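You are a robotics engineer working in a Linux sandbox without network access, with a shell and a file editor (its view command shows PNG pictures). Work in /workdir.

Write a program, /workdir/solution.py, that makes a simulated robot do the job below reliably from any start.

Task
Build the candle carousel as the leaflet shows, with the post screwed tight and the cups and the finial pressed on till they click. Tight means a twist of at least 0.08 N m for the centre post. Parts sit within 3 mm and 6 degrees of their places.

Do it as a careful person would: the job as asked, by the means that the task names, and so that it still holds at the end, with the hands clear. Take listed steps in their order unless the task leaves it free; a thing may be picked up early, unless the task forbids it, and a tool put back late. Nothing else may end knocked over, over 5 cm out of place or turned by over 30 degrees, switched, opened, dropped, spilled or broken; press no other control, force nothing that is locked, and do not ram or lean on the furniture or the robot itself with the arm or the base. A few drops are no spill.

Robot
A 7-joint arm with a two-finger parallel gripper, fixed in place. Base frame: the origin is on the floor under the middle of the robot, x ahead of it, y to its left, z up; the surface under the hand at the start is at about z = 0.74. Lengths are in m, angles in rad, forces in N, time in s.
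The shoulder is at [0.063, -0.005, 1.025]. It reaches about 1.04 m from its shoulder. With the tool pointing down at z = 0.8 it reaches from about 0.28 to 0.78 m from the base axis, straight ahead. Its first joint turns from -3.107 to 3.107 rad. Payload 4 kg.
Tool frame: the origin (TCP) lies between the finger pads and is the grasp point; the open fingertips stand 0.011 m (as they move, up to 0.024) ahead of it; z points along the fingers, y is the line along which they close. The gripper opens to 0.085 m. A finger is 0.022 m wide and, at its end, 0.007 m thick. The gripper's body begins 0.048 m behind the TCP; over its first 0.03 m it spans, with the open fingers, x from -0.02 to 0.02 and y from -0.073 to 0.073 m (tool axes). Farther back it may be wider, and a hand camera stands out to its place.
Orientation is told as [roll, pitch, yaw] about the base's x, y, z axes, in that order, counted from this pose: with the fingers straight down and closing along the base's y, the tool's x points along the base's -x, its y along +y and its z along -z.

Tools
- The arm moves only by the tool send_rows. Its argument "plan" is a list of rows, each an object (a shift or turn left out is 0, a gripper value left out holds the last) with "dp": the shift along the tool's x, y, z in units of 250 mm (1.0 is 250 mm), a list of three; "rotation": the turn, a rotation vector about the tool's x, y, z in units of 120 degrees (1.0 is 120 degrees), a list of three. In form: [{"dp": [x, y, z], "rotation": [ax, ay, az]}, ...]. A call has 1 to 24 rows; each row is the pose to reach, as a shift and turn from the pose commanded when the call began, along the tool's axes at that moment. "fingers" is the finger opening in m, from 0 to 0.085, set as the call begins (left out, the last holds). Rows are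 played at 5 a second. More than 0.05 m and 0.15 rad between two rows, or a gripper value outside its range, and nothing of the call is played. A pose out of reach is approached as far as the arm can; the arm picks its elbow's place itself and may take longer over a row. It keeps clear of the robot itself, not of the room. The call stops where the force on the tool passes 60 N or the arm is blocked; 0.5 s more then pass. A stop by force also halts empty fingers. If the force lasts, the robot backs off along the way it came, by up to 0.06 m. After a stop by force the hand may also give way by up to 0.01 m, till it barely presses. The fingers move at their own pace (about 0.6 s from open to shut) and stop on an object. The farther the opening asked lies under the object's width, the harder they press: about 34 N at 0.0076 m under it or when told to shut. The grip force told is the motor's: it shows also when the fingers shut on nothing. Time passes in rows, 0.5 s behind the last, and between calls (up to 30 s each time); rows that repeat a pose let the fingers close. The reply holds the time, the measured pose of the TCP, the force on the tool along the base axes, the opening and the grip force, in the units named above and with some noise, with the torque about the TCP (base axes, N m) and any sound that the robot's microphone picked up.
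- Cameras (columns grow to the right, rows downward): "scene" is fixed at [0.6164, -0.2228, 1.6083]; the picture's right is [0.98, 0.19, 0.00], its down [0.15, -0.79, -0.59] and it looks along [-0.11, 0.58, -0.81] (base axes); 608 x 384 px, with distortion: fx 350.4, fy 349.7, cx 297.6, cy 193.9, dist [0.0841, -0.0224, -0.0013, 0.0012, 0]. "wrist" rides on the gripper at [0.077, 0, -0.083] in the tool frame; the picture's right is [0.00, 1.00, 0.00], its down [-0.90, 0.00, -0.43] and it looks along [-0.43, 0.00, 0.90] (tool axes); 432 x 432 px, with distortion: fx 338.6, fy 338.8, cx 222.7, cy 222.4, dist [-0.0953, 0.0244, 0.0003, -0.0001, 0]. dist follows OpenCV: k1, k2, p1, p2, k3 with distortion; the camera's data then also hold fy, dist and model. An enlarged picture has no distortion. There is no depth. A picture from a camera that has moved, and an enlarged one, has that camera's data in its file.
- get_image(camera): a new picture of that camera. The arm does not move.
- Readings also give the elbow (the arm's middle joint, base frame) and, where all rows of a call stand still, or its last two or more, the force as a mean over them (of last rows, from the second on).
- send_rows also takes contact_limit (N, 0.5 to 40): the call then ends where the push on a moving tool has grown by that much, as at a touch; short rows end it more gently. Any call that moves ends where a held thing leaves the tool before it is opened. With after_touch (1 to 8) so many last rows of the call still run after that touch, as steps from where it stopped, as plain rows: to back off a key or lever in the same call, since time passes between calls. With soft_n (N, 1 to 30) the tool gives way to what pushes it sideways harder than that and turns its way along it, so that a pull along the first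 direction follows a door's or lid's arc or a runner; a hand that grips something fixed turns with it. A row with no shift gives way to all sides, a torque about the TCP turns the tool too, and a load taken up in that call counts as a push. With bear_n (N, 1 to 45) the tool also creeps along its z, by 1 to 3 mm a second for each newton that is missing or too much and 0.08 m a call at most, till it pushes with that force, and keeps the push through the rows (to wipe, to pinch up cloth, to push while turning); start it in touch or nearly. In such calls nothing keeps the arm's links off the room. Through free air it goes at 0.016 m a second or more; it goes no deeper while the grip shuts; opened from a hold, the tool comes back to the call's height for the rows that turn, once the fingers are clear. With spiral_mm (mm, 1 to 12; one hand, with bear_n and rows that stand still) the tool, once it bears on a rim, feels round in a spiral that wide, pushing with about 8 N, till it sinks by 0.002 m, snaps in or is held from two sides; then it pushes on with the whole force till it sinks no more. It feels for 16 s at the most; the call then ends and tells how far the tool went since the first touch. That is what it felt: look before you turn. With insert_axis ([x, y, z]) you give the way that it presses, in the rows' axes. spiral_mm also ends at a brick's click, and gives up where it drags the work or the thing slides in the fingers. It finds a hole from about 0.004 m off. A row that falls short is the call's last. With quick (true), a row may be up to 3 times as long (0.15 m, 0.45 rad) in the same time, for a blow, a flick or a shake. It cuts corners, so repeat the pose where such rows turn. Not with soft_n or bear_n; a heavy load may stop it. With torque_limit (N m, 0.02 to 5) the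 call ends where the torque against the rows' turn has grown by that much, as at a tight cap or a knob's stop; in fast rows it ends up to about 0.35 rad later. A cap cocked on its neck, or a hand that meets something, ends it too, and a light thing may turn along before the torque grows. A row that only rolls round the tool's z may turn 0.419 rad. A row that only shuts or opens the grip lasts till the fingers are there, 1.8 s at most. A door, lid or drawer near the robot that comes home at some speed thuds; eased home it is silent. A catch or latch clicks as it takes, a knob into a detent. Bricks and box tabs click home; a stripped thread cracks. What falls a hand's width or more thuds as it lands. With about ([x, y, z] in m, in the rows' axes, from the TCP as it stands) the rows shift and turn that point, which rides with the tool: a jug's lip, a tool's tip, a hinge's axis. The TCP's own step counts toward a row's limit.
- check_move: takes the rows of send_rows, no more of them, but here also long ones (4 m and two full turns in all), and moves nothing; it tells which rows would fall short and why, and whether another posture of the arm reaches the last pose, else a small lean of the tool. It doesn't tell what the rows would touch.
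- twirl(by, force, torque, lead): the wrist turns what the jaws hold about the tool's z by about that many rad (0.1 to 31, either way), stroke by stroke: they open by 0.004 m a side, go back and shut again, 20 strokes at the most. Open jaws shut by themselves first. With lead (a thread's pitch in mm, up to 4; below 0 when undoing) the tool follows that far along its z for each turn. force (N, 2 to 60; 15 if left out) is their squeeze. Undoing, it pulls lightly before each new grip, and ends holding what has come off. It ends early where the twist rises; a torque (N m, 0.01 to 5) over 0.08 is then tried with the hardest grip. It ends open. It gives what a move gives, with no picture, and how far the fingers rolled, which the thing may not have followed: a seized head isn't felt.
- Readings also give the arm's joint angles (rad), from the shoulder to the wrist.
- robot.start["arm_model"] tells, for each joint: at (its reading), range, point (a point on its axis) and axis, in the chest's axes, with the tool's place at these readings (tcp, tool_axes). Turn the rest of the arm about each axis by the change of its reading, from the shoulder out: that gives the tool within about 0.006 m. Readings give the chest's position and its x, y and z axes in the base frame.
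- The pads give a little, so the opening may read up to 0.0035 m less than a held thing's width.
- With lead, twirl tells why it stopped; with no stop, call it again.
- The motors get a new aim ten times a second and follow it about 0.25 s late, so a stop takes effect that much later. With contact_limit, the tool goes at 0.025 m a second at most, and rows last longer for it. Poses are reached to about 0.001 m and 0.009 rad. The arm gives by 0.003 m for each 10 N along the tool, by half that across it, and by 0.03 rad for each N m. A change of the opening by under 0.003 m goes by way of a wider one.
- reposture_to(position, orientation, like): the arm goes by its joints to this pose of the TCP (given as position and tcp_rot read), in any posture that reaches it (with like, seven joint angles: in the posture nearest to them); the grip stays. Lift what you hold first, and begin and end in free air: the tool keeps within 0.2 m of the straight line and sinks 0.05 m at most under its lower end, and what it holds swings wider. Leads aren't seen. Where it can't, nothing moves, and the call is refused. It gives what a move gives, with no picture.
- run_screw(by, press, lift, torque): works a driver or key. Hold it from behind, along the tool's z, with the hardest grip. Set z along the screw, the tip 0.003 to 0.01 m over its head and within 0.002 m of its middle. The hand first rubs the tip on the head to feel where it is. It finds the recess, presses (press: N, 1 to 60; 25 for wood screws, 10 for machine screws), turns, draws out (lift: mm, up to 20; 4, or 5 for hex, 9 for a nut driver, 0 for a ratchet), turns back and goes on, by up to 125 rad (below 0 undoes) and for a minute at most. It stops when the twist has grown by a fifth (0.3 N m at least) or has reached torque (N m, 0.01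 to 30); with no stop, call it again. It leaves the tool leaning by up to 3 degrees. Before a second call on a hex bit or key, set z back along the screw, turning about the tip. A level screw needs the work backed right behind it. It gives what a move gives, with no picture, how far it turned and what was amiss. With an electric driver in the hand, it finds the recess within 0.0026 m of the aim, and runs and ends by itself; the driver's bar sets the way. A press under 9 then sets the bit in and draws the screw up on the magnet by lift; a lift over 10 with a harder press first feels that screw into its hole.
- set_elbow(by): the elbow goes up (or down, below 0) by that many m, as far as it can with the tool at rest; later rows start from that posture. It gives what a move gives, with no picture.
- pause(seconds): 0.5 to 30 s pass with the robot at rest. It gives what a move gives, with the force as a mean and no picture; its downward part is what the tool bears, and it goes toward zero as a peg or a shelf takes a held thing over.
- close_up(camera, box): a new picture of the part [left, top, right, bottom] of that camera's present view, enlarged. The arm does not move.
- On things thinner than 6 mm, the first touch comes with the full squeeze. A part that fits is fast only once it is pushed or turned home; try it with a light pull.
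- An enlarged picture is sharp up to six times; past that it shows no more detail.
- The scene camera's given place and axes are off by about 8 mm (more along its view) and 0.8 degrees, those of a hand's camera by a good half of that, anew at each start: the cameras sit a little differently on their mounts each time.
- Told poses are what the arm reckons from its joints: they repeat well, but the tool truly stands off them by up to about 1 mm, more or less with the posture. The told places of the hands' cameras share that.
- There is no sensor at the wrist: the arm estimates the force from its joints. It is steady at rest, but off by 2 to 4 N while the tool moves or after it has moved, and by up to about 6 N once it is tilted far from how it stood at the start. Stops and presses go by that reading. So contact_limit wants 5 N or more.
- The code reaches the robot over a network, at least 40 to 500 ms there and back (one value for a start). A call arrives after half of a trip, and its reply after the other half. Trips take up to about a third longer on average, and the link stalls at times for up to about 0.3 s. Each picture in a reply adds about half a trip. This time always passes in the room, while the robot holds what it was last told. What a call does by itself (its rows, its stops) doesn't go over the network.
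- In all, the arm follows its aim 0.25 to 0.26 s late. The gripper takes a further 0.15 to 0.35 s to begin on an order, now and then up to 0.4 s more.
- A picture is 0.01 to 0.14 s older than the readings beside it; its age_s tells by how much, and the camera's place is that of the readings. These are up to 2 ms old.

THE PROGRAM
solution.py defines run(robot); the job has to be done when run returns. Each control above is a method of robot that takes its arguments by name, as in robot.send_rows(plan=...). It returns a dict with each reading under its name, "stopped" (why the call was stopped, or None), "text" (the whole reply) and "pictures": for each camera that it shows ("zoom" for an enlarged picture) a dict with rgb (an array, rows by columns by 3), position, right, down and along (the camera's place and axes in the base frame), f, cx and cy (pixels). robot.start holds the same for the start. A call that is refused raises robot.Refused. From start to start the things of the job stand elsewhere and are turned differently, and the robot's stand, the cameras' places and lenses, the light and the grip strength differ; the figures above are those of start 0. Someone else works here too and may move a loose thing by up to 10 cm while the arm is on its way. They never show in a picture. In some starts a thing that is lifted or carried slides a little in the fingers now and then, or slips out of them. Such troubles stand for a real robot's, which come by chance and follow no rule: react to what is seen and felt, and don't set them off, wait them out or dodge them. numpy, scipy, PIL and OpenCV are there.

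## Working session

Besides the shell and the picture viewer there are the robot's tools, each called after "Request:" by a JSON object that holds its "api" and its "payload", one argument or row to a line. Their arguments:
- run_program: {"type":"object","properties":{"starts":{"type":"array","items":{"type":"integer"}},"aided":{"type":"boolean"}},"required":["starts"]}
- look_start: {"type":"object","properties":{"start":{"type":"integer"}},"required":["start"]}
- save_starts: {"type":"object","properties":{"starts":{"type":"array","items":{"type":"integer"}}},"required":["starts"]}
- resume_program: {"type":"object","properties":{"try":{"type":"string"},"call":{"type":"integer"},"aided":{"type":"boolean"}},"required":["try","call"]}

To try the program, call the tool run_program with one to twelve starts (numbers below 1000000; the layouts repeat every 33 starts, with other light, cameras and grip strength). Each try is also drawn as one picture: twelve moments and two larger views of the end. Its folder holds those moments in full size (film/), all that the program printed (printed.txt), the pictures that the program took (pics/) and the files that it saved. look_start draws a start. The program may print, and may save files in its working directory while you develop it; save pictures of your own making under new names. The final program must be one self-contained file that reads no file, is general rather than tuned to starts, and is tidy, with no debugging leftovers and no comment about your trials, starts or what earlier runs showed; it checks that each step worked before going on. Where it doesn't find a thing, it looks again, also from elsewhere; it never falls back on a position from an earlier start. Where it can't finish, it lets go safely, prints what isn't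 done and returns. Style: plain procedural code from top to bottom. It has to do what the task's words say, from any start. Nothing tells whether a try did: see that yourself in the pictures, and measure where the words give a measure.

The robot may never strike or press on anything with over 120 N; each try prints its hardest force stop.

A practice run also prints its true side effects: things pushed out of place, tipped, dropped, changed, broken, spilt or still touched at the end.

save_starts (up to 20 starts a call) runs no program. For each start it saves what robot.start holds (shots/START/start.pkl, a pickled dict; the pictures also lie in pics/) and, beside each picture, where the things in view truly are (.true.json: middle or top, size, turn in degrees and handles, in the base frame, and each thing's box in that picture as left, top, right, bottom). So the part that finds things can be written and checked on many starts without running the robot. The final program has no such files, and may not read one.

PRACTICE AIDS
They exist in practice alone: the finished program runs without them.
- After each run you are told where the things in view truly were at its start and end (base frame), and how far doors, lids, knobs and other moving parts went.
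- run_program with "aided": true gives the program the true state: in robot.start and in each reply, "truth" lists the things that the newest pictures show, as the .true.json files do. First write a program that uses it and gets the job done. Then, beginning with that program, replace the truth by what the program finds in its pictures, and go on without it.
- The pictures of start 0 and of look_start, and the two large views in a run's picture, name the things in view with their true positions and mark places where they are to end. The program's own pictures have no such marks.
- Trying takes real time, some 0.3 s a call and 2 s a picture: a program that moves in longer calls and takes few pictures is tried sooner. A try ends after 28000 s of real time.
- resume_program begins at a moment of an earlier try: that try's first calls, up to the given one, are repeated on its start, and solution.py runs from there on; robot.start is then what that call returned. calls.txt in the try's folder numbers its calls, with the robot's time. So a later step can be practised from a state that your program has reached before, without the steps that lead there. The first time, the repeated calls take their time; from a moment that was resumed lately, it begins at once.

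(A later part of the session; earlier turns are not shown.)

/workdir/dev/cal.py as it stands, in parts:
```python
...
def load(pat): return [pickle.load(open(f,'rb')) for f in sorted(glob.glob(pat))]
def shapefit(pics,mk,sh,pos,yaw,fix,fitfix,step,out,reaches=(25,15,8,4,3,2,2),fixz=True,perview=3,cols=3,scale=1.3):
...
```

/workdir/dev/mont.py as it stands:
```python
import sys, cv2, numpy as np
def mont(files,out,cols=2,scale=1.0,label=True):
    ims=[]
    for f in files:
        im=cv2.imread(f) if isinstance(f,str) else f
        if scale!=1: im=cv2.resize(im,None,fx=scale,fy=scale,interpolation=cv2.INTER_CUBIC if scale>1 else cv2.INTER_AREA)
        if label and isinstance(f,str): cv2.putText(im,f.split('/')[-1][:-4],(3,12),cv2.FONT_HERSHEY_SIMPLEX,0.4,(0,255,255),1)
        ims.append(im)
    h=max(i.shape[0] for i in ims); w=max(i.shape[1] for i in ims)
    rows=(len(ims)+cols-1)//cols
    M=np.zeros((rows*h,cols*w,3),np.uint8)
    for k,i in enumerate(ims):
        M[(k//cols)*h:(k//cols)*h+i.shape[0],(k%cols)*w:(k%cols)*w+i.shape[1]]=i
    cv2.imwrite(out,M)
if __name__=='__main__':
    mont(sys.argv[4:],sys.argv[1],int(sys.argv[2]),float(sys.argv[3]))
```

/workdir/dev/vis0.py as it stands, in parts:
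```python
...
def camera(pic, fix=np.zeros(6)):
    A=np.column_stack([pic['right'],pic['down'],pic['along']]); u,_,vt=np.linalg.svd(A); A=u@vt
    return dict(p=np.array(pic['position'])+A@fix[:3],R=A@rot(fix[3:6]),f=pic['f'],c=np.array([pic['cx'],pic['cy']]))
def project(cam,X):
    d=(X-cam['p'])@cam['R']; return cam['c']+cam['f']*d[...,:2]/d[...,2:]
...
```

View /workdir/tmp/a.png

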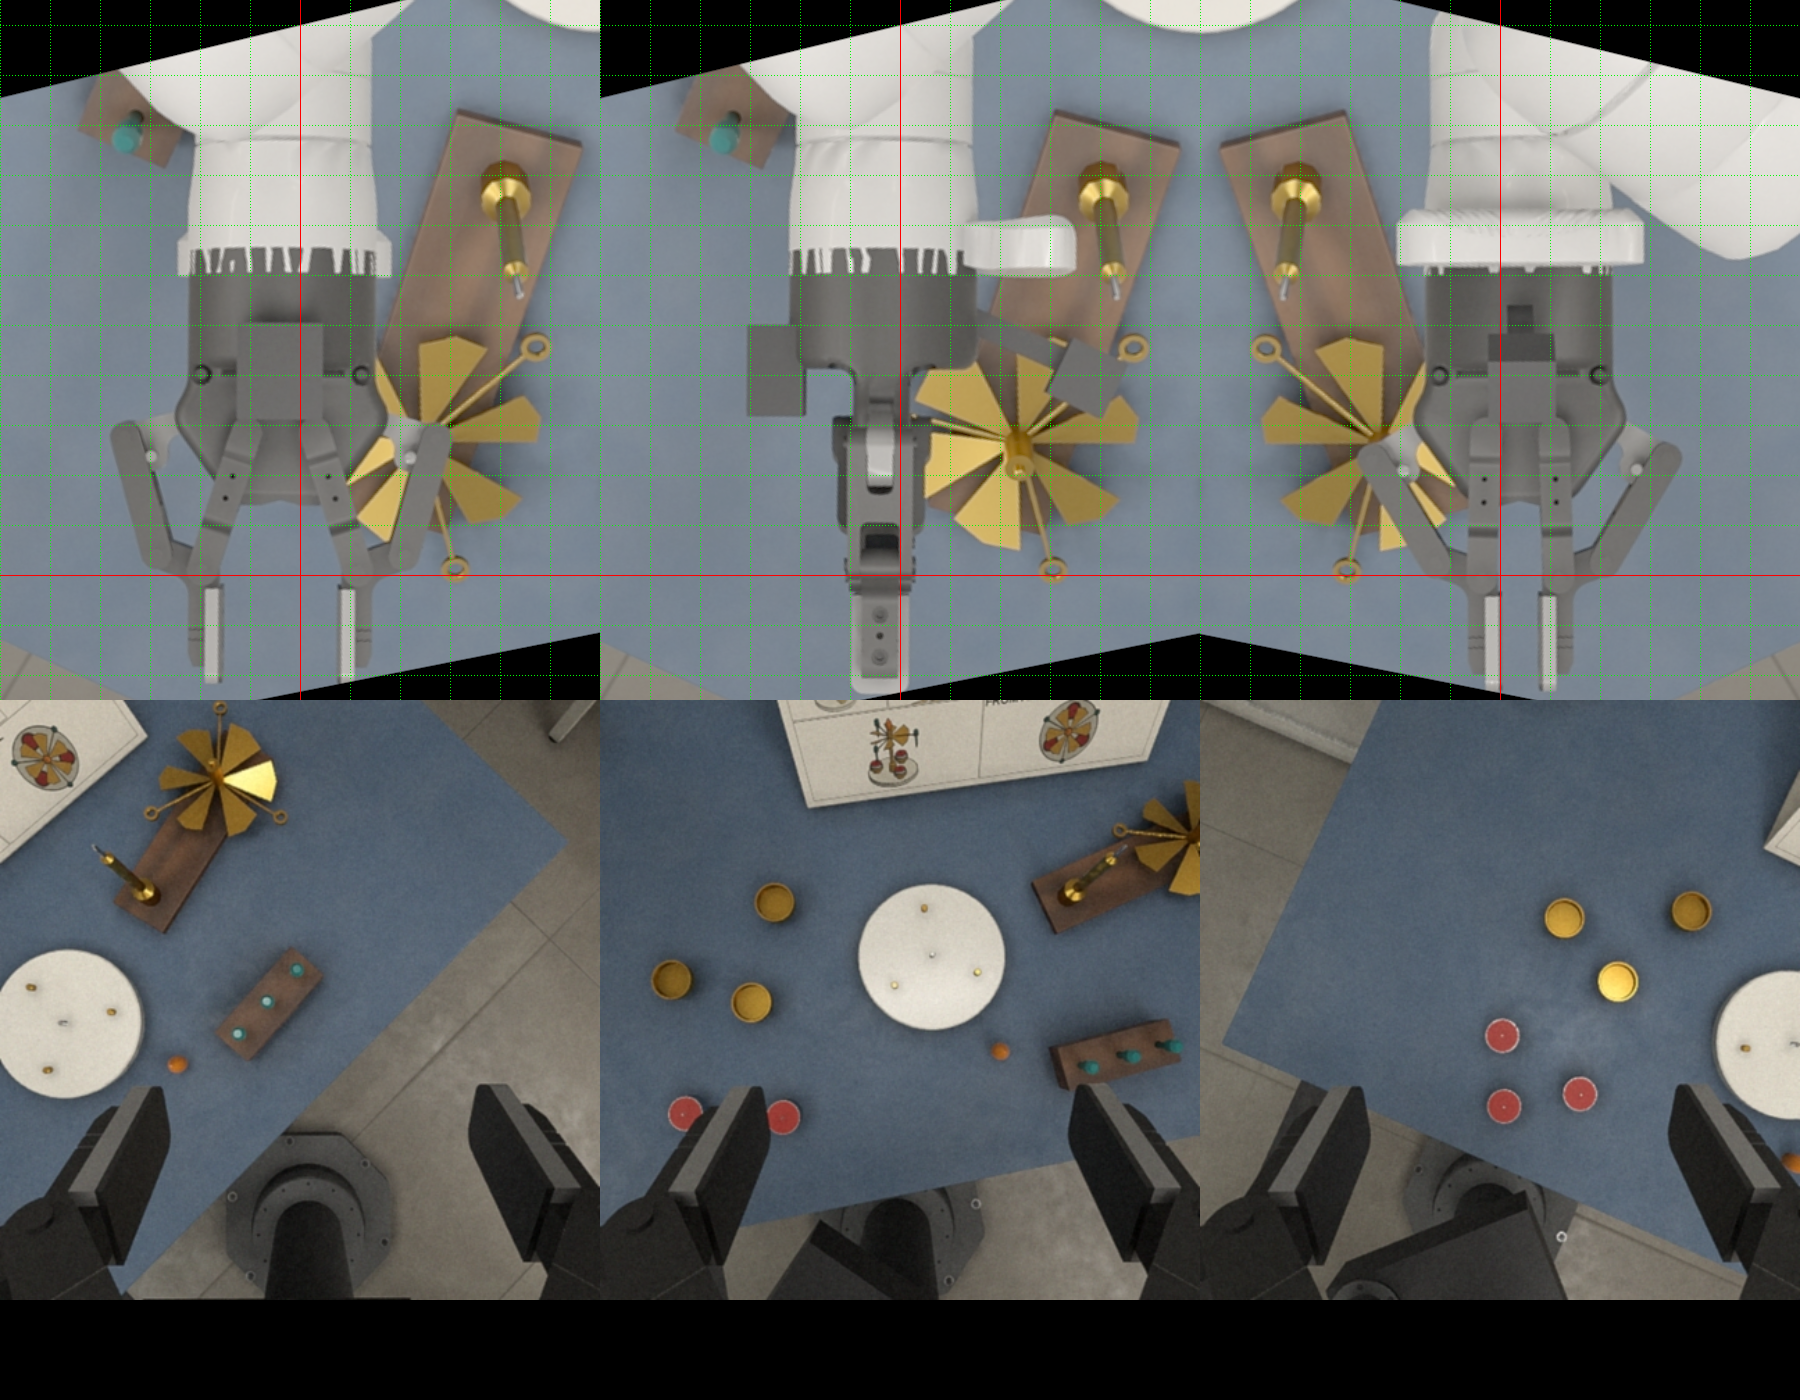

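View /workdir/tmp/b.png

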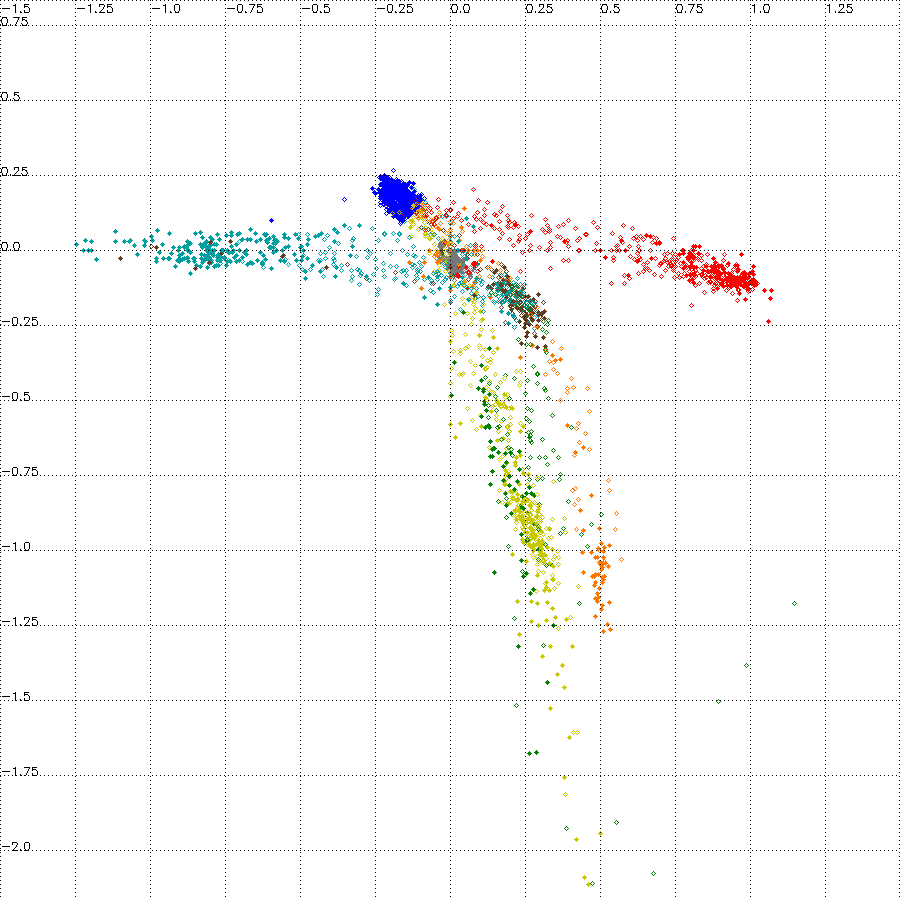

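```bash
cd /workdir; cat > dev/cal6.py <<'E'
from cal import *
fix=np.array([-3.076,0.283,-3.748,-3.15,4.752,4.713])/1e3; z=0.7398; O=(0,0,0)
print('fin'); shapefit(load('runs/004_start3/*fin.pkl')+load('runs/003_start3/021_z.pkl'),lambda s:[([(s[0],0),(s[1],s[2]),(s[3],s[4]),(s[5],s[6]),(s[7],s[8])],O)],[9,10,10,9.7,16.5,6.4,26.3,0.8,36],[0.4703,0.1549,z],0,fix,False,0.0015,'tmp/t3.png',scale=1,reaches=(4,3,2,2))
P=load('runs/004_start3/*tea.pkl')
for p in P: r=p['rgb'].astype(float); p['rgb']=np.clip(np.dstack([r[...,0]-r[...,1]+60]*3),0,255).astype(np.uint8)
print('tea'); shapefit(P,lambda s:[([(s[0],s[1]),(0,s[1])],O)],[18.4,17.7],[0.2686,0.3206,z],0,fix,False,0.002,'tmp/t1.png',scale=1,reaches=(6,4,3,2))
p=load('runs/006_start3/031*.pkl')[0]; c=camera(p,fix); 
for r,h in ((0.8,0),(3.5,8),(3.5,10),(3.5,12),(7.2,48),(4,63)):
    print(r,h,project(c,p['tp']+np.array([[0,s*r/1e3,0.073-h/1e3] for s in (-1,1)])@p['tR'].T).ravel())
g=p['rgb'].astype(float)+4; m=np.log(g[...,0]/g[...,1])<-0.1
for v in range(96,170,5): 
    u=np.nonzero(m[v,190:270])[0]+190; print(v,(u.min(),u.max()) if len(u) else None,end='; ')
E
python3 dev/cal6.py | sed 's/np.int64//g'
```

```text
fin
fix [-3.076  0.283 -3.748 -3.15   4.752  4.713] pos [470.225 155.071 739.8  ] yaw -0.06137848746838114 
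shape [ 8.986  9.991  9.912  9.609 16.8    6.373 26.209  0.821 35.948] 
perview [[0.18, 0.03, -0.0], [-0.06, -0.04, -0.1], [-0.04, -0.09, -0.15], [-0.07, 0.1, 0.01]]
tea
fix [-3.076  0.283 -3.748 -3.15   4.752  4.713] pos [268.376 320.831 739.8  ] yaw -0.1295718146287772 
shape [18.371 17.663] 
perview [[-0.06, 0.07, -0.21], [-0.14, -0.02, -0.02], [0.2, -0.04, 0.23]]
0.8 0 [228.585 106.297 236.2   106.271]
3.5 8 [215.878 123.833 250.605 123.713]
3.5 10 [215.916 128.441 251.015 128.318]
3.5 12 [215.955 133.148 251.434 133.023]
7.2 48 [193.533 239.629 284.186 239.257]
4 63 [213.839 300.786 269.851 300.537]
96 None; 101 None; 106 ((227), (231)); 111 ((225), (235)); 116 ((222), (239)); 121 ((219), (242)); 126 ((218), (244)); 131 ((217), (246)); 136 ((217), (247)); 141 ((217), (248)); 146 ((216), (249)); 151 ((216), (249)); 156 ((216), (250)); 161 ((216), (250)); 166 ((216), (250)); 
```

```bash
cd /workdir; mkdir -p dev/src; cat > dev/src/1_head.py <<'E'
"""Build the candle carousel: post, three cups, three tealights, fan, finial, three drops.

The hand camera surveys the table and is calibrated on the carousel's foot. Each part is found by
its colour, measured by fitting its outline, measured again in the hand, put in its place under a
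force limit, and looked at once more when the fingers are clear.
"""
import cv2
import numpy as np
from scipy.ndimage import gaussian_filter1d
from scipy.optimize import least_squares
from scipy.spatial.transform import Rotation

TABLE = 0.74
UP = np.array([0.0, 0.0, 1.0])
THIRD = 2 * np.pi / 3

SHOULDER = np.array([0.06, 0.0, 1.025])
UPPER_ARM, FOREARM, HAND_LENGTH = 0.4208, 0.3143, 0.3095
FINGERS_DOWN = np.diag([-1.0, 1.0, -1.0])
LENS = np.array([0.077, 0.0, -0.083])
LENS_AXES = np.array([[0.0, -0.9026, -0.4305], [1.0, 0.0, 0.0], [0.0, -0.4305, 0.9026]])

# Turned shapes as (radius, height) in mm, from the bottom round to the top.
PROFILES = {
    'foot': [(86, 0), (86, 13), (84, 15), (0, 15)],
    'stud': [(3, 15), (3, 25.2), (2, 28), (0, 28)],
    'peg': [(3.95, 15), (3.95, 23), (3, 24), (0, 24)],
    'post': [(0, 0), (12.6, 0), (12.6, 26), (6, 32), (6, 114), (2, 118), (2, 138), (1.2, 140), (0, 140)],
    'cup': [(0, 0), (13, 0), (13, 13.5), (22.47, 13.5), (22.47, 24), (20.27, 24)],
    'tealight': [(0, 0), (19, 0), (19, 18), (0, 18)],
    'wax': [(18.37, 17.8), (0, 17.8)],
    'fan': [(8, 9), (8, 36), (3, 36), (3, 43), (2, 44), (0, 44)],
    'ring': [(4.4, 6), (8, 6), (8, 10), (4.4, 10), (4.4, 6)],
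    'finial': [(0, 0), (9, 0), (10, 10), (9.6, 16.8), (6.4, 26.2), (0.8, 36), (0, 36)],
    'drop': [(0, 0), (0.7, 0), (3, 9), (3.5, 16), (3.5, 44), (7.17, 48), (7.17, 59), (4, 63), (0, 63)],
    'head': [(3.5, 28), (3.5, 44), (7.17, 48), (7.17, 59), (4, 63), (0, 63)],
}
BLADE = np.array([(10, 2.7, 9), (62.1, 19.4, 15.9), (68.1, -0.2, 8), (62, -19.8, 0.2), (10, -2.8, 7)]) / 1000
PEG_CIRCLE, RING_CIRCLE = 0.056, 0.086

# count: pieces in the kit; width: across the grip; gape: finger opening round the part;
# tips: height of the fingertips on the part; stock: its height over the table as it is supplied;
# seat: its height when built in; travel: its way from first touch down to the seat.
PARTS = {
    'foot': dict(count=1, colour='white', radius=0.086, height=0.028, stock=0.0),
    'fan': dict(count=1, colour='brass', radius=0.094, height=0.044, stock=0.0205,
                width=0.016, gape=0.034, tips=0.016, seat=0.1355, travel=0.0205),
    'post': dict(count=1, colour='brass', radius=0.013, height=0.140, stock=0.012,
                 width=0.012, gape=0.034, tips=0.081, seat=0.016, travel=0.012),
    'cup': dict(count=3, colour='brass', radius=0.0225, height=0.024, stock=0.0,
                width=0.045, gape=0.060, tips=0.009, seat=0.016, travel=0.008),
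    'tealight': dict(count=3, colour='red', radius=0.019, height=0.018, stock=0.0,
                     width=0.038, gape=0.053, tips=0.009, seat=0.032, travel=0.008),
    'drop': dict(count=3, colour='teal', radius=0.007, height=0.063, stock=0.006,
                 width=0.0144, gape=0.030, tips=0.048, seat=0.1005, travel=0.045),
    'finial': dict(count=1, colour='orange', radius=0.010, height=0.036, stock=0.0,
                   width=0.0196, gape=0.036, tips=0.004, seat=0.1715, travel=0.008),
}

# All that is known at the moment: readings, the commanded pose, the camera's error, the things.
world = {}


# ---------------------------------------------------------------- geometry

def turn(vector):
    return Rotation.from_rotvec(vector).as_matrix()


def turn_vector(matrix):
    return Rotation.from_matrix(matrix).as_rotvec()


def unit(vector):
    return vector / (np.linalg.norm(vector, axis=-1, keepdims=True) + 1e-15)


def wrap(angle, period=2 * np.pi):
    return (angle + period / 2) % period - period / 2


def level(angle):
    return np.array([np.cos(angle), np.sin(angle), 0.0])


def bearing(p):
    return np.arctan2(p[1] - SHOULDER[1], p[0] - SHOULDER[0])


def apart(p, q):
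    return np.hypot(p[0] - q[0], p[1] - q[1])


def yaw_of(R):
    return np.arctan2(R[1, 0] - R[0, 1], R[0, 0] + R[1, 1])


def slant_of(R):
    return np.arccos(np.clip(R[2, 2], -1, 1))


def shortest_turn(a, b):
    """The least rotation that takes direction a to direction b."""
    axis = np.cross(a, b)
    return turn(unit(axis) * np.arctan2(np.linalg.norm(axis), a @ b))


def hand_axes(heading, tilt):
    """Tool axes with the camera's side toward heading, and the fingers tilted toward that side."""
    return turn(UP * (heading + np.pi)) @ FINGERS_DOWN @ turn([0, tilt, 0])


def heading_of(R):
    return np.arctan2(R[1, 1], R[0, 1]) + np.pi / 2


def new_thing(kind, p, R=np.eye(3)):
    return dict(kind=kind, p=np.array(p, float), R=np.array(R))


def middle_of(thing):
    return thing['p'] + thing['R'][:, 2] * PARTS[thing['kind']]['height'] / 2


def size_of(kind):
    """Radius of a ball round the part's middle that holds it."""
    return np.hypot(PARTS[kind]['radius'], PARTS[kind]['height'] / 2)


def solids(shape):
    """The turned solids of a shape, as (profile, offset)."""
    names = [(shape, np.zeros(3))]
    if shape == 'foot':
        names += [('stud', np.zeros(3))] + [('peg', PEG_CIRCLE * level(k * THIRD)) for k in range(3)]
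    if shape == 'fan':
        names += [('ring', RING_CIRCLE * level(k * THIRD)) for k in range(3)]
    return [(np.array(PROFILES[name]) / 1000, offset) for name, offset in names]


def plates(shape):
    return [BLADE @ turn(UP * (k + 0.5) * THIRD / 2).T for k in range(6)] if shape == 'fan' else []


def circle(radius, height, count):
    angles = np.arange(count) * 2 * np.pi / count
    return np.c_[radius * np.cos(angles), radius * np.sin(angles), np.full(count, height)]


def line(a, b, step):
    count = max(1, int(np.linalg.norm(b - a) / step))
    return a + (b - a) * (np.arange(count)[:, None] + 0.5) / count


def skin(kind):
    """Points on a part's surface, in its own frame."""
    if kind not in world['skins']:
        points = [line(a, b, 0.01) for plate in plates(kind) for a, b in zip(plate, plate[1:])] + plates(kind)
        for profile, offset in solids(kind):
            for a, b in zip(profile, profile[1:]):
                for radius, height in np.linspace(a, b, 1 + int(np.linalg.norm(b - a) / 0.012), endpoint=False):
                    points.append(circle(radius, height, 4 + int(radius * 500)) + offset)
        world['skins'][kind] = np.vstack(points)
    return world['skins'][kind]


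def surface(thing):
    return skin(thing['kind']) @ thing['R'].T + thing['p']


def fingertip(opening):
    """How far the fingertips stand ahead of the TCP."""
    return 0.011 + 0.93 * (np.sqrt(0.05715 ** 2 - (opening / 2 - 0.005) ** 2) - 0.043)


def hand_boxes(opening):
    """The half of the hand on the tool's +y side, as boxes (low corner, high corner)."""
    half, tip = opening / 2, fingertip(opening)
    return np.array([
        [(-0.011, half, tip - 0.038), (0.011, half + 0.0075, tip)],
        [(-0.008, half, tip - 0.038), (0.008, half + 0.014, tip - 0.006)],
        [(-0.014, half, tip - 0.056), (0.014, half + 0.033, tip - 0.038)],
        [(-0.019, half / 2, -0.085), (0.019, 0.063 + half / 4, tip - 0.056)],
        [(-0.014, -0.042, -0.105), (0.014, 0.042, -0.048)],
        [(-0.054, -0.017, -0.122), (-0.030, 0.017, -0.084)],
        [(0.066, -0.014, -0.118), (0.100, 0.014, -0.082)],
        [(0.030, -0.006, -0.128), (0.070, 0.006, -0.104)],
        [(0.030, -0.047, -0.166), (0.079, 0.047, -0.140)]])


E
cat > dev/src/2_vision.py <<'E'
# ---------------------------------------------------------------- pictures

def corrected(view):
    """Sets a hand camera view's true place from its told place and the calibration."""
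    p, R = view['told']
    view['p'], view['R'] = p + R @ world['lens error'][:3], R @ turn(world['lens error'][3:])
    return view


def make_view(picture):
    u, _, vt = np.linalg.svd(np.column_stack([picture['right'], picture['down'], picture['along']]))
    p, R = np.array(picture['position']), u @ vt
    rgb = picture['rgb'].astype(np.float32)
    return dict(told=(p, R), p=p, R=R, f=picture['f'], centre=np.array([picture['cx'], picture['cy']]),
                rgb=rgb, colours=colours(rgb))


def colours(rgb):
    """A mask for each material, by the ratios of red and blue to green."""
    smooth = cv2.GaussianBlur(rgb, (0, 0), 0.7) + 4
    red, blue = np.log(smooth[..., 0] / smooth[..., 1]), np.log(smooth[..., 2] / smooth[..., 1])
    table = (blue - red > 0.16) & (blue > 0.05) & (red > -0.4)
    table_light = np.median(smooth[..., 1][table]) if table.sum() > 500 else 80
    grey = (np.abs(red - 0.03) < 0.11) & (blue > -0.22) & (blue < 0.08) & ~table
    return dict(table=table,
                white=grey & (smooth[..., 1] > 1.35 * table_light),
                brass=(blue < -0.36) & (red < -0.75 * blue),
                orange=(blue < -0.3) & (red > 0.3) & (red > 0.1 - 0.26 * blue) & (red < 0.1 - blue),
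                red=(red > 0.42) & (blue > -0.4 * red),
                teal=(red < -0.3) & (blue < -0.33 * red),
                wood=(red > 0.13) & (blue < -0.06) & (blue > -1.6 * red))


def project(view, points):
    local = (points - view['p']) @ view['R']
    return view['centre'] + view['f'] * local[..., :2] / np.maximum(local[..., 2:], 0.005)


def back_project(view, pixel, z):
    ray = view['R'] @ np.r_[(pixel - view['centre']) / view['f'], 1]
    return view['p'] + ray * (z - view['p'][2]) / min(ray[2], -0.05)


def pixel_size(view, point):
    return max((point - view['p']) @ view['R'][:, 2], 0.03) / view['f']


def paint(view, bodies):
    """Mask of convex bodies, each given by its corners."""
    mask = np.zeros(view['rgb'].shape[:2], np.uint8)
    for corners in bodies:
        pixels = np.clip(project(view, corners), -3000, 3000)
        cv2.fillConvexPoly(mask, cv2.convexHull(np.round(pixels * 16).astype(np.int32)), 1, shift=4)
    return mask


def grow(mask, pixels):
    size = 2 * int(pixels) + 1
    return cv2.dilate(mask.astype(np.uint8), cv2.getStructuringElement(cv2.MORPH_ELLIPSE, (size, size))) > 0


def box_corners(box):
    return np.array([[x, y, z] for x in box[:, 0] for y in box[:, 1] for z in box[:, 2]])


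def hand_view(picture, p, R, opening):
    view = corrected(make_view(picture))
    fingers = [box_corners(box) * (1, side, 1) @ R.T + p for box in hand_boxes(opening)[:3] for side in (1, -1)]
    view.update(tool=(p, R), opening=opening, fingers=grow(paint(view, fingers), view['f'] / 80))
    return view


def look(point=None, radius=0.0):
    """A hand camera picture of the ball round a point, or of the camera's whole view."""
    box = [0, 0, 432, 432]
    p, R = world['p'], world['R']
    if point is not None:
        lens = world['robot'].start['pictures']['wrist']
        aim = corrected(dict(told=(p + R @ LENS, R @ LENS_AXES), f=lens['f'],
                             centre=np.array([lens['cx'], lens['cy']])))
        half = np.clip(radius / pixel_size(aim, point), 36, 216)
        u, v = np.clip(project(aim, point), half, 432 - half)
        box = [int(u - half), int(v - half), int(u + half), int(v + half)]
    picture = world['robot'].close_up(camera='wrist', box=box)['pictures']['zoom']
    return hand_view(picture, p, R, world['reading']['width'])


def lookup(mask, pixels, outside=False):
    u, v = np.round(np.clip(pixels, -1, 5000)).astype(int).T
    inside = (u >= 0) & (v >= 0) & (u < mask.shape[1]) & (v < mask.shape[0])
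    return np.where(inside, mask[v * inside, u * inside], outside).T


# ---------------------------------------------------------------- fitting outlines

def visible_shape(thing):
    """What shows of a thing: a tealight's tin mirrors the table, and the block hides a drop's stem."""
    if thing['kind'] == 'tealight':
        return 'wax'
    if thing['kind'] == 'drop' and thing['p'][2] < TABLE + 0.015 and slant_of(thing['R']) < 0.3:
        return 'head'
    return thing['kind']


def turned_edges(profile, eye, step):
    """Points and tangents on the creases and the contour of a turned solid that face the eye."""
    sides = np.diff(profile, axis=0)
    normals = unit(sides[:, ::-1] * (1, -1))
    distance, toward = np.hypot(eye[0], eye[1]), np.arctan2(eye[1], eye[0])
    edges = []
    for i, (radius, height) in enumerate(profile):
        if radius > 0:
            points = circle(radius, height, int(np.clip(2 * np.pi * radius / step, 6, 140)))
            outward = unit(points * (1, 1, 0))
            sight = np.c_[((eye - points) * outward).sum(1), eye[2] - points[:, 2]]
            faces = normals[max(i - 1, 0):i + 1]
            facing = (sight @ faces.T > 0).sum(1)
            keep = facing >= 1 if faces[0] @ faces[-1] < 0.85 else facing == 1
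            edges.append(np.c_[points, np.cross(UP, outward)][keep])
    for (radius, height), (widening, rise) in zip(profile, sides):
        offset = radius + widening / rise * (eye[2] - height) if rise > 0 else np.inf
        if abs(offset) < distance:
            for side in (1, -1):
                outward = level(toward + side * np.arccos(offset / distance))
                start, along = radius * outward + height * UP, widening * outward + rise * UP
                points = line(start, start + along, step * np.linalg.norm(eye - start) / distance)
                edges.append(np.c_[points, np.tile(unit(along), (len(points), 1))])
    return np.vstack(edges)


def hidden_by(shape, points, eye):
    """Which points the shape hides from the eye, all in the shape's frame."""
    rays = unit(eye - points)
    hidden = np.zeros(len(points), bool)
    steps = np.r_[np.geomspace(0.0004, 0.02, 20), np.arange(0.023, 0.2, 0.004)]
    for profile, offset in solids(shape):
        along = (points - offset)[:, None] + rays[:, None] * steps[:, None]
        radius, height = np.hypot(along[..., 0], along[..., 1]), along[..., 2]
        inside = np.zeros(radius.shape, bool)
        for (r0, h0), (r1, h1) in zip(profile, profile[1:]):
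            if h0 != h1:
                wall = r0 + (r1 - r0) * (height - h0) / (h1 - h0) - 1e-5 * np.sign(h1 - h0)
                inside ^= ((h0 > height) != (h1 > height)) & (radius < wall)
        hidden |= inside.any(1)
    for plate in plates(shape):
        normal = unit(np.cross(plate[1] - plate[0], plate[3] - plate[0]))
        reach = (plate[0] - points) @ normal / (rays @ normal + 1e-12)
        hit = points + rays * reach[:, None]
        sides = [np.cross(b - a, hit - a) @ normal > 0 for a, b in zip(plate, np.roll(plate, -1, 0))]
        hidden |= (reach > 0.003) & np.all(sides, 0)
    return hidden


def hidden_by_hand(view, points):
    p, R = view['tool']
    local, eye = (points - p) @ R, (view['p'] - p) @ R
    hidden = np.zeros(len(points), bool)
    for box in hand_boxes(view['opening'])[:4] + [(-0.001, 0.0003, -0.001), (0.001, 0.001, 0.001)]:
        for side in (1, -1):
            cuts = (box[:, None] * (1, side, 1) - local) / (eye - local + 1e-12)
            hidden |= np.maximum(cuts.min(0).max(1), 0) < np.minimum(cuts.max(0).min(1), 1)
    return hidden


def visible_edges(thing, view, others):
    """Edge points and tangents of a thing that the view should show, in the thing's frame."""
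    shape, p, R = visible_shape(thing), thing['p'], thing['R']
    eye, step = (view['p'] - p) @ R, 5 * pixel_size(view, middle_of(thing))
    edges = [turned_edges(profile, eye - offset, step) + np.r_[offset, 0, 0, 0] for profile, offset in solids(shape)]
    for plate in plates(shape):
        for a, b in zip(plate, plate[1:]):
            points = line(a, b, 2 * step)
            edges.append(np.c_[points, np.tile(unit(b - a), (len(points), 1))])
    edges = np.vstack(edges)
    points = edges[:, :3] @ R.T + p
    pixels = project(view, points)
    keep = ((pixels > 4) & (pixels < np.array(view['rgb'].shape[1::-1]) - 5)).all(1)
    keep &= ~hidden_by(shape, edges[:, :3], eye) & ~hidden_by_hand(view, points)
    for other in others:
        keep &= ~hidden_by(other['kind'], (points - other['p']) @ other['R'], (view['p'] - other['p']) @ other['R'])
    return edges[keep, :3], edges[keep, 3:]


def nearest_edges(image, pixels, normals, reach):
    """Distance along each normal to the likeliest edge in the image, and a weight for it."""
    steps = np.arange(-reach - 2, reach + 2.1, 0.5)
    cuts = 0
    for aside in (-1.5, -0.5, 0.5, 1.5):
        at = (pixels + aside * normals[:, ::-1] * (1, -1))[:, None] + steps[:, None] * normals[:, None]
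        cuts = cuts + cv2.remap(image, at.astype(np.float32), None, cv2.INTER_LINEAR, borderMode=cv2.BORDER_REPLICATE)
    slope = np.linalg.norm(np.atleast_3d(gaussian_filter1d(cuts / 2, 1.4, axis=1, order=1)), axis=2)
    peak = (slope > np.roll(slope, 1, 1)) & (slope >= np.roll(slope, -1, 1)) & (np.abs(steps) <= reach)
    merit = peak * slope / (slope + 8) * np.exp(-(steps / reach) ** 2)
    rows, best = np.arange(len(pixels)), np.clip(merit.argmax(1), 1, len(steps) - 2)
    before, top, after = slope[rows, best - 1], slope[rows, best], slope[rows, best + 1]
    found = (merit[rows, best] > 0) & (top > 2.5)
    distance = steps[best] + 0.25 * (before - after) / np.minimum(before - 2 * top + after, -1e-6)
    return distance * found, found * top / (top + 6)


def refine(thing, views, freedom, axes=np.eye(3), pivot=0.0, reach=0.003, others=()):
    """Fits a thing's outline to the edges in the views.

    freedom: how far it may be off along and about the given axes, at the pivot's height on its axis.
    The result has 'match', the share of its outline that lies on edges, and 'spread', its covariance.
    """
    fit = dict(thing, match=0.0, spread=np.eye(6))
    anchor = thing['p'] + thing['R'][:, 2] * pivot
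    whiten = np.kron(np.eye(2), axes.T) / np.array(freedom)[:, None]
    for share in (1, 1, 0.7, 0.5, 0.3, 0.15, 0, 0):
        centre = fit['p'] + fit['R'][:, 2] * pivot
        rows = [whiten]
        wanted = [-whiten @ np.r_[centre - anchor, turn_vector(fit['R'] @ thing['R'].T)]]
        on_edge = []
        for view in views:
            points, tangents = visible_edges(fit, view, others)
            if len(points) < 6:
                continue
            points, tangents = points @ fit['R'].T + fit['p'], tangents @ fit['R'].T
            pixels = project(view, points)
            normals = unit(project(view, points + 1e-5 * tangents) - pixels)[:, ::-1] * (-1, 1)
            span = np.clip(round(share * reach / pixel_size(view, middle_of(fit))), 2, 30)
            rgb = view['rgb']
            image = rgb[..., 0] - rgb[..., 1] if visible_shape(fit) == 'wax' else rgb
            distance, weight = nearest_edges(image, pixels, normals, span)
            on_edge.append((weight > 0.35) & (np.abs(distance) < 1.3))
            weight = weight / np.sqrt(1 + (distance / (0.4 * span)) ** 2)
            shift = np.column_stack([((project(view, points + 1e-5 * d) - pixels) * normals).sum(1) / 1e-5
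                                     for d in np.eye(3)])
            rows.append(np.c_[shift, np.cross(points - centre, shift)] * weight[:, None])
            wanted.append(distance * weight)
        if not on_edge:
            return dict(fit, match=0.0)
        rows, wanted = np.vstack(rows), np.concatenate(wanted)
        fit['spread'] = np.linalg.inv(rows.T @ rows)
        change = fit['spread'] @ rows.T @ wanted
        fit['R'] = turn(change[3:]) @ fit['R']
        fit['p'] = centre + change[:3] - fit['R'][:, 2] * pivot
        fit['match'] = np.concatenate(on_edge).mean()
    return fit


# ---------------------------------------------------------------- finding things

def silhouette(thing, view, shape=None):
    """Mask of a thing's coloured body; the post's steel needle is left out."""
    shape = shape or visible_shape(thing)
    bodies = plates(shape)
    for profile, offset in solids(shape):
        profile = profile[profile[:, 1] < 0.12]
        bodies += [np.vstack([circle(*a, 20), circle(*b, 20)]) + offset for a, b in zip(profile, profile[1:])]
    return paint(view, [body @ thing['R'].T + thing['p'] for body in bodies])


def best_overlap(thing, view, evidence, reach):
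    """Slides a thing's silhouette over a colour mask: the best score and the shift in pixels."""
    size = pixel_size(view, middle_of(thing))
    rim = int(np.clip(0.006 / size, 2, 12))
    half = int(min(1.4 * size_of(thing['kind']) / size, 330)) + rim
    corner = np.round(project(view, middle_of(thing))) - half
    patch = dict(view, centre=view['centre'] - corner, rgb=np.empty((2 * half + 1, 2 * half + 1, 0)))
    inside = silhouette(thing, patch) > 0
    border = grow(inside, rim) & ~inside
    kernel = inside / max(inside.sum(), 1) - 0.7 * border / max(border.sum(), 1)
    reach = int(reach) + 1
    move = np.c_[np.eye(2), reach - corner]
    window = cv2.warpAffine(evidence, move, (2 * (half + reach) + 1,) * 2, borderValue=0.4)
    _, score, _, at = cv2.minMaxLoc(cv2.matchTemplate(window, kernel.astype(np.float32), cv2.TM_CCORR))
    return score, np.array(at) - reach


def colour_evidence(kind, view, known):
    """1 where the view has the kind's colour, 0 where not, 0.4 where something else is in the way."""
    evidence = view['colours'][PARTS[kind]['colour']].astype(np.float32)
    evidence[view['fingers']] = np.maximum(evidence[view['fingers']], 0.4)
    if world['leaflet'] is not None:
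        evidence[paint(view, [leaflet_face(2, 2)]) > 0] = 0
    for other in known:
        if other['kind'] != 'foot':
            covered = grow(silhouette(other, view, other['kind']), 0.002 / pixel_size(view, other['p']) + 1)
            alike = {PARTS[kind]['colour'], PARTS[other['kind']]['colour']} <= {'brass', 'orange'}
            evidence[covered] = 0.4 if alike or other['kind'] == kind else np.maximum(evidence[covered], 0.4)
    return evidence


def slide_onto(thing, view, evidence, reach):
    """The thing, moved level to where its silhouette covers the evidence best."""
    for pixels in (reach, 5):
        score, shift = best_overlap(thing, view, evidence, pixels)
        middle = middle_of(thing)
        moved = back_project(view, project(view, middle) + shift, middle[2]) - middle
        thing = dict(thing, p=thing['p'] + moved, score=score)
        if score < 0.35:
            break
    return thing


def standing_poses(kind):
    """The ways a part may stand, as (height over the table, axes)."""
    yaws = np.arange(12) * THIRD / 12 if kind == 'fan' else [0]
    return [(PARTS[kind]['stock'], turn(UP * yaw)) for yaw in yaws]


def peg_yaw(foot, view):
    """The foot's turn, from where the circle of its pegs is not white."""
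    pixels = project(view, foot['p'] + circle(PEG_CIRCLE, 0.02, 360))
    dark = 1.0 * lookup(~view['colours']['white'] & ~view['fingers'], pixels)
    marks = dark + lookup(view['colours']['brass'], pixels)
    return np.radians(gaussian_filter1d(marks.reshape(3, 120).sum(0), 3, mode='wrap').argmax())


def find(kind, view, known=(), poses=None):
    """All the things of a kind that a view shows besides the known ones, the best first."""
    evidence = colour_evidence(kind, view, known)
    _, _, stats, centres = cv2.connectedComponentsWithStats(grow(evidence > 0.5, 2).astype(np.uint8))
    found = []
    for (_, _, wide, tall, area), centre in zip(stats[1:], centres[1:]):
        spot = back_project(view, centre, TABLE + 0.02)
        size = pixel_size(view, spot)
        if apart(spot, SHOULDER) > 1.05 or area * size ** 2 < 0.6 * PARTS[kind]['radius'] ** 2:
            continue
        guesses = []
        for height, R in poses or standing_poses(kind):
            to_middle = R[:, 2] * PARTS[kind]['height'] / 2
            p = back_project(view, centre, TABLE + height + to_middle[2]) - to_middle
            guesses.append(slide_onto(new_thing(kind, p, R), view, evidence, min(max(wide, tall) / 2 + 4, 100)))
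        guesses = sorted((g for g in guesses if g['score'] > 0.42), key=lambda g: -g['score'])[:3]
        if kind == 'foot':
            guesses = [dict(g, R=turn(UP * peg_yaw(g, view))) for g in guesses]
        fits = [refine(g, [view], [0.01, 0.01, 0.0005, 0.005, 0.005, 0.2], reach=max(0.003, size_of(kind) / 15),
                       others=known) for g in guesses]
        for fit in fits:
            fit['score'] = best_overlap(fit, view, evidence, 0)[0]
        fits = [fit for fit in fits if fit['score'] > 0.45 and fit['match'] > 0.45]
        found += sorted(fits, key=merit_of)[-1:]
    return sorted(found, key=merit_of, reverse=True)


def merit_of(fit):
    return fit['score'] + fit['match']


def leaflet_face(across, up):
    """A grid of points on the leaflet's sloping face."""
    foot, facing = world['leaflet']
    return np.array([foot + a * level(facing + np.pi / 2) + s * (0.134 * level(facing) + 0.265 * UP)
                     for a in np.linspace(-0.225, 0.225, across) for s in np.linspace(0, 1, up)])


def table_grid():
    x, y = np.meshgrid(np.arange(-0.4, 1.2, 0.01), np.arange(-1.1, 1.1, 0.01))
    return np.dstack([x, y, np.full_like(x, TABLE)])


def table_map(views, colour):
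    """For each table cell: how many views show it, and how many show it in that colour."""
    grid = table_grid()
    seen = [lookup(~view['fingers'], project(view, grid)) for view in views]
    hits = [lookup(view['colours'][colour] & ~view['fingers'], project(view, grid)) for view in views]
    return np.sum(seen, 0), np.sum(hits, 0)


def find_leaflet(views):
    """The middle of the leaflet's lower edge and the way it slopes: white, with table on three sides."""
    seen, white = table_map(views, 'white')
    white = (white / np.maximum(seen, 1)).astype(np.float32)
    table = (table_map(views, 'table')[1] > 0).astype(np.float32)
    offsets = np.dstack(np.meshgrid(*[np.arange(-30, 31) * 0.01] * 2))
    grid = table_grid()
    best, leaflet = 1.9, None
    for facing in np.radians(np.arange(-120, 120, 2)):
        back, aside = offsets @ level(facing)[:2], np.abs(offsets @ level(facing + np.pi / 2)[:2])
        zones = [(white, (back > 0) & (back < 0.04) & (aside < 0.21)),
                 (table, (back < 0) & (back > -0.03) & (aside < 0.21)),
                 (table, (back > 0) & (back < 0.04) & (aside > 0.22) & (aside < 0.27))]
        score = sum(cv2.filter2D(mask, -1, zone.astype(np.float32) / zone.sum()) for mask, zone in zones)
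        if score.max() > best:
            best, leaflet = score.max(), (grid.reshape(-1, 3)[score.argmax()], facing)
    return leaflet


def find_all(views):
    """The loose things that the views show, and the foot if it is not yet known."""
    found = []
    for kind, part in PARTS.items():
        wanted = part['count'] - sum(thing['kind'] == kind for thing in world['built'])
        fits = [fit for view in views for fit in find(kind, view, world['built'] + found)] if wanted else []
        kept = []
        for fit in sorted(fits, key=merit_of, reverse=True):
            if len(kept) < wanted and all(apart(fit['p'], other['p']) > 0.025 for other in kept):
                kept.append(fit)
        found += kept
    return found


E
cat > dev/off.py <<'E'
import sys,glob,pickle,json,time; sys.path.insert(0,'dev')
from mont import mont
for f in sorted(glob.glob('dev/src/*.py')): exec(open(f).read())
np.set_printoptions(precision=4,suppress=True,linewidth=170)
world.update({'skins':{},'lens error':np.zeros(6),'leaflet':None,'built':[],'loose':[],'held':None})
def load(pat): return [pickle.load(open(f,'rb')) for f in sorted(glob.glob(pat))]
def V(p): return hand_view(p,p['tp'],p['tR'],p['width'])
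def draw(view,things,others=()):
    im=view['rgb'][:,:,::-1].astype(np.uint8).copy()
    for t in things:
        X,_=visible_edges(t,view,others)
        for u in project(view,X@t['R'].T+t['p']): cv2.circle(im,tuple(np.round(u*16).astype(int)),6,(0,255,0),-1,cv2.LINE_AA,4)
    return im
def show(t): return f"{t['kind']} {t['p']} yaw {np.degrees(yaw_of(t['R'])):.1f} slant {np.degrees(slant_of(t['R'])):.1f} score {t.get('score',0):.2f} match {t.get('match',0):.2f}"
E
cat > dev/t1.py <<'E'
from off import *
vs=[V(p) for p in load('runs/008*/*survey.pkl')]
t=time.time(); world['leaflet']=find_leaflet(vs); print(world['leaflet'],time.time()-t)
F=find_all(vs); print(time.time()-t)
for f in F: print(show(f))
ims=[draw(v,F) for v in vs]
for im,v in zip(ims,vs): im[v['fingers']]+=np.uint8([40,0,40]); im[paint(v,[leaflet_face(2,2)])>0]//=2
mont(ims,'tmp/a.png',3,1.3)
E
python3 dev/t1.py
```

```text
(array([0.73, 0.36, 0.74]), np.float64(0.7330382858376184)) 1.1346473693847656
3.7525651454925537
foot [0.5202 0.2852 0.7399] yaw 43.4 slant 0.0 score 0.98 match 0.99
fan [0.8018 0.1086 0.7605] yaw -1.4 slant 0.1 score 0.68 match 0.91
post [0.6693 0.192  0.752 ] yaw -0.0 slant 0.1 score 0.81 match 0.94
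cup [0.3566 0.4282 0.74  ] yaw -0.0 slant 0.0 score 0.95 match 0.79
cup [0.4655 0.4729 0.74  ] yaw 0.0 slant 0.0 score 0.86 match 0.83
cup [0.3269 0.5182 0.74  ] yaw 0.0 slant 0.0 score 0.93 match 0.74
tealight [0.2721 0.3209 0.74  ] yaw -0.0 slant 0.0 score 0.90 match 1.00
tealight [0.1844 0.3432 0.74  ] yaw 0.0 slant 0.0 score 0.84 match 1.00
tealight [0.2113 0.4184 0.74  ] yaw -0.0 slant 0.0 score 0.79 match 1.00
drop [0.5754 0.02   0.746 ] yaw 0.0 slant 0.0 score 0.67 match 0.95
drop [0.5417 0.0504 0.746 ] yaw 0.0 slant 0.0 score 0.54 match 0.95
drop [0.508 0.08  0.746] yaw 0.0 slant 0.0 score 0.60 match 0.85
finial [0.4731 0.1543 0.74  ] yaw 0.0 slant 0.0 score 0.64 match 0.94
```

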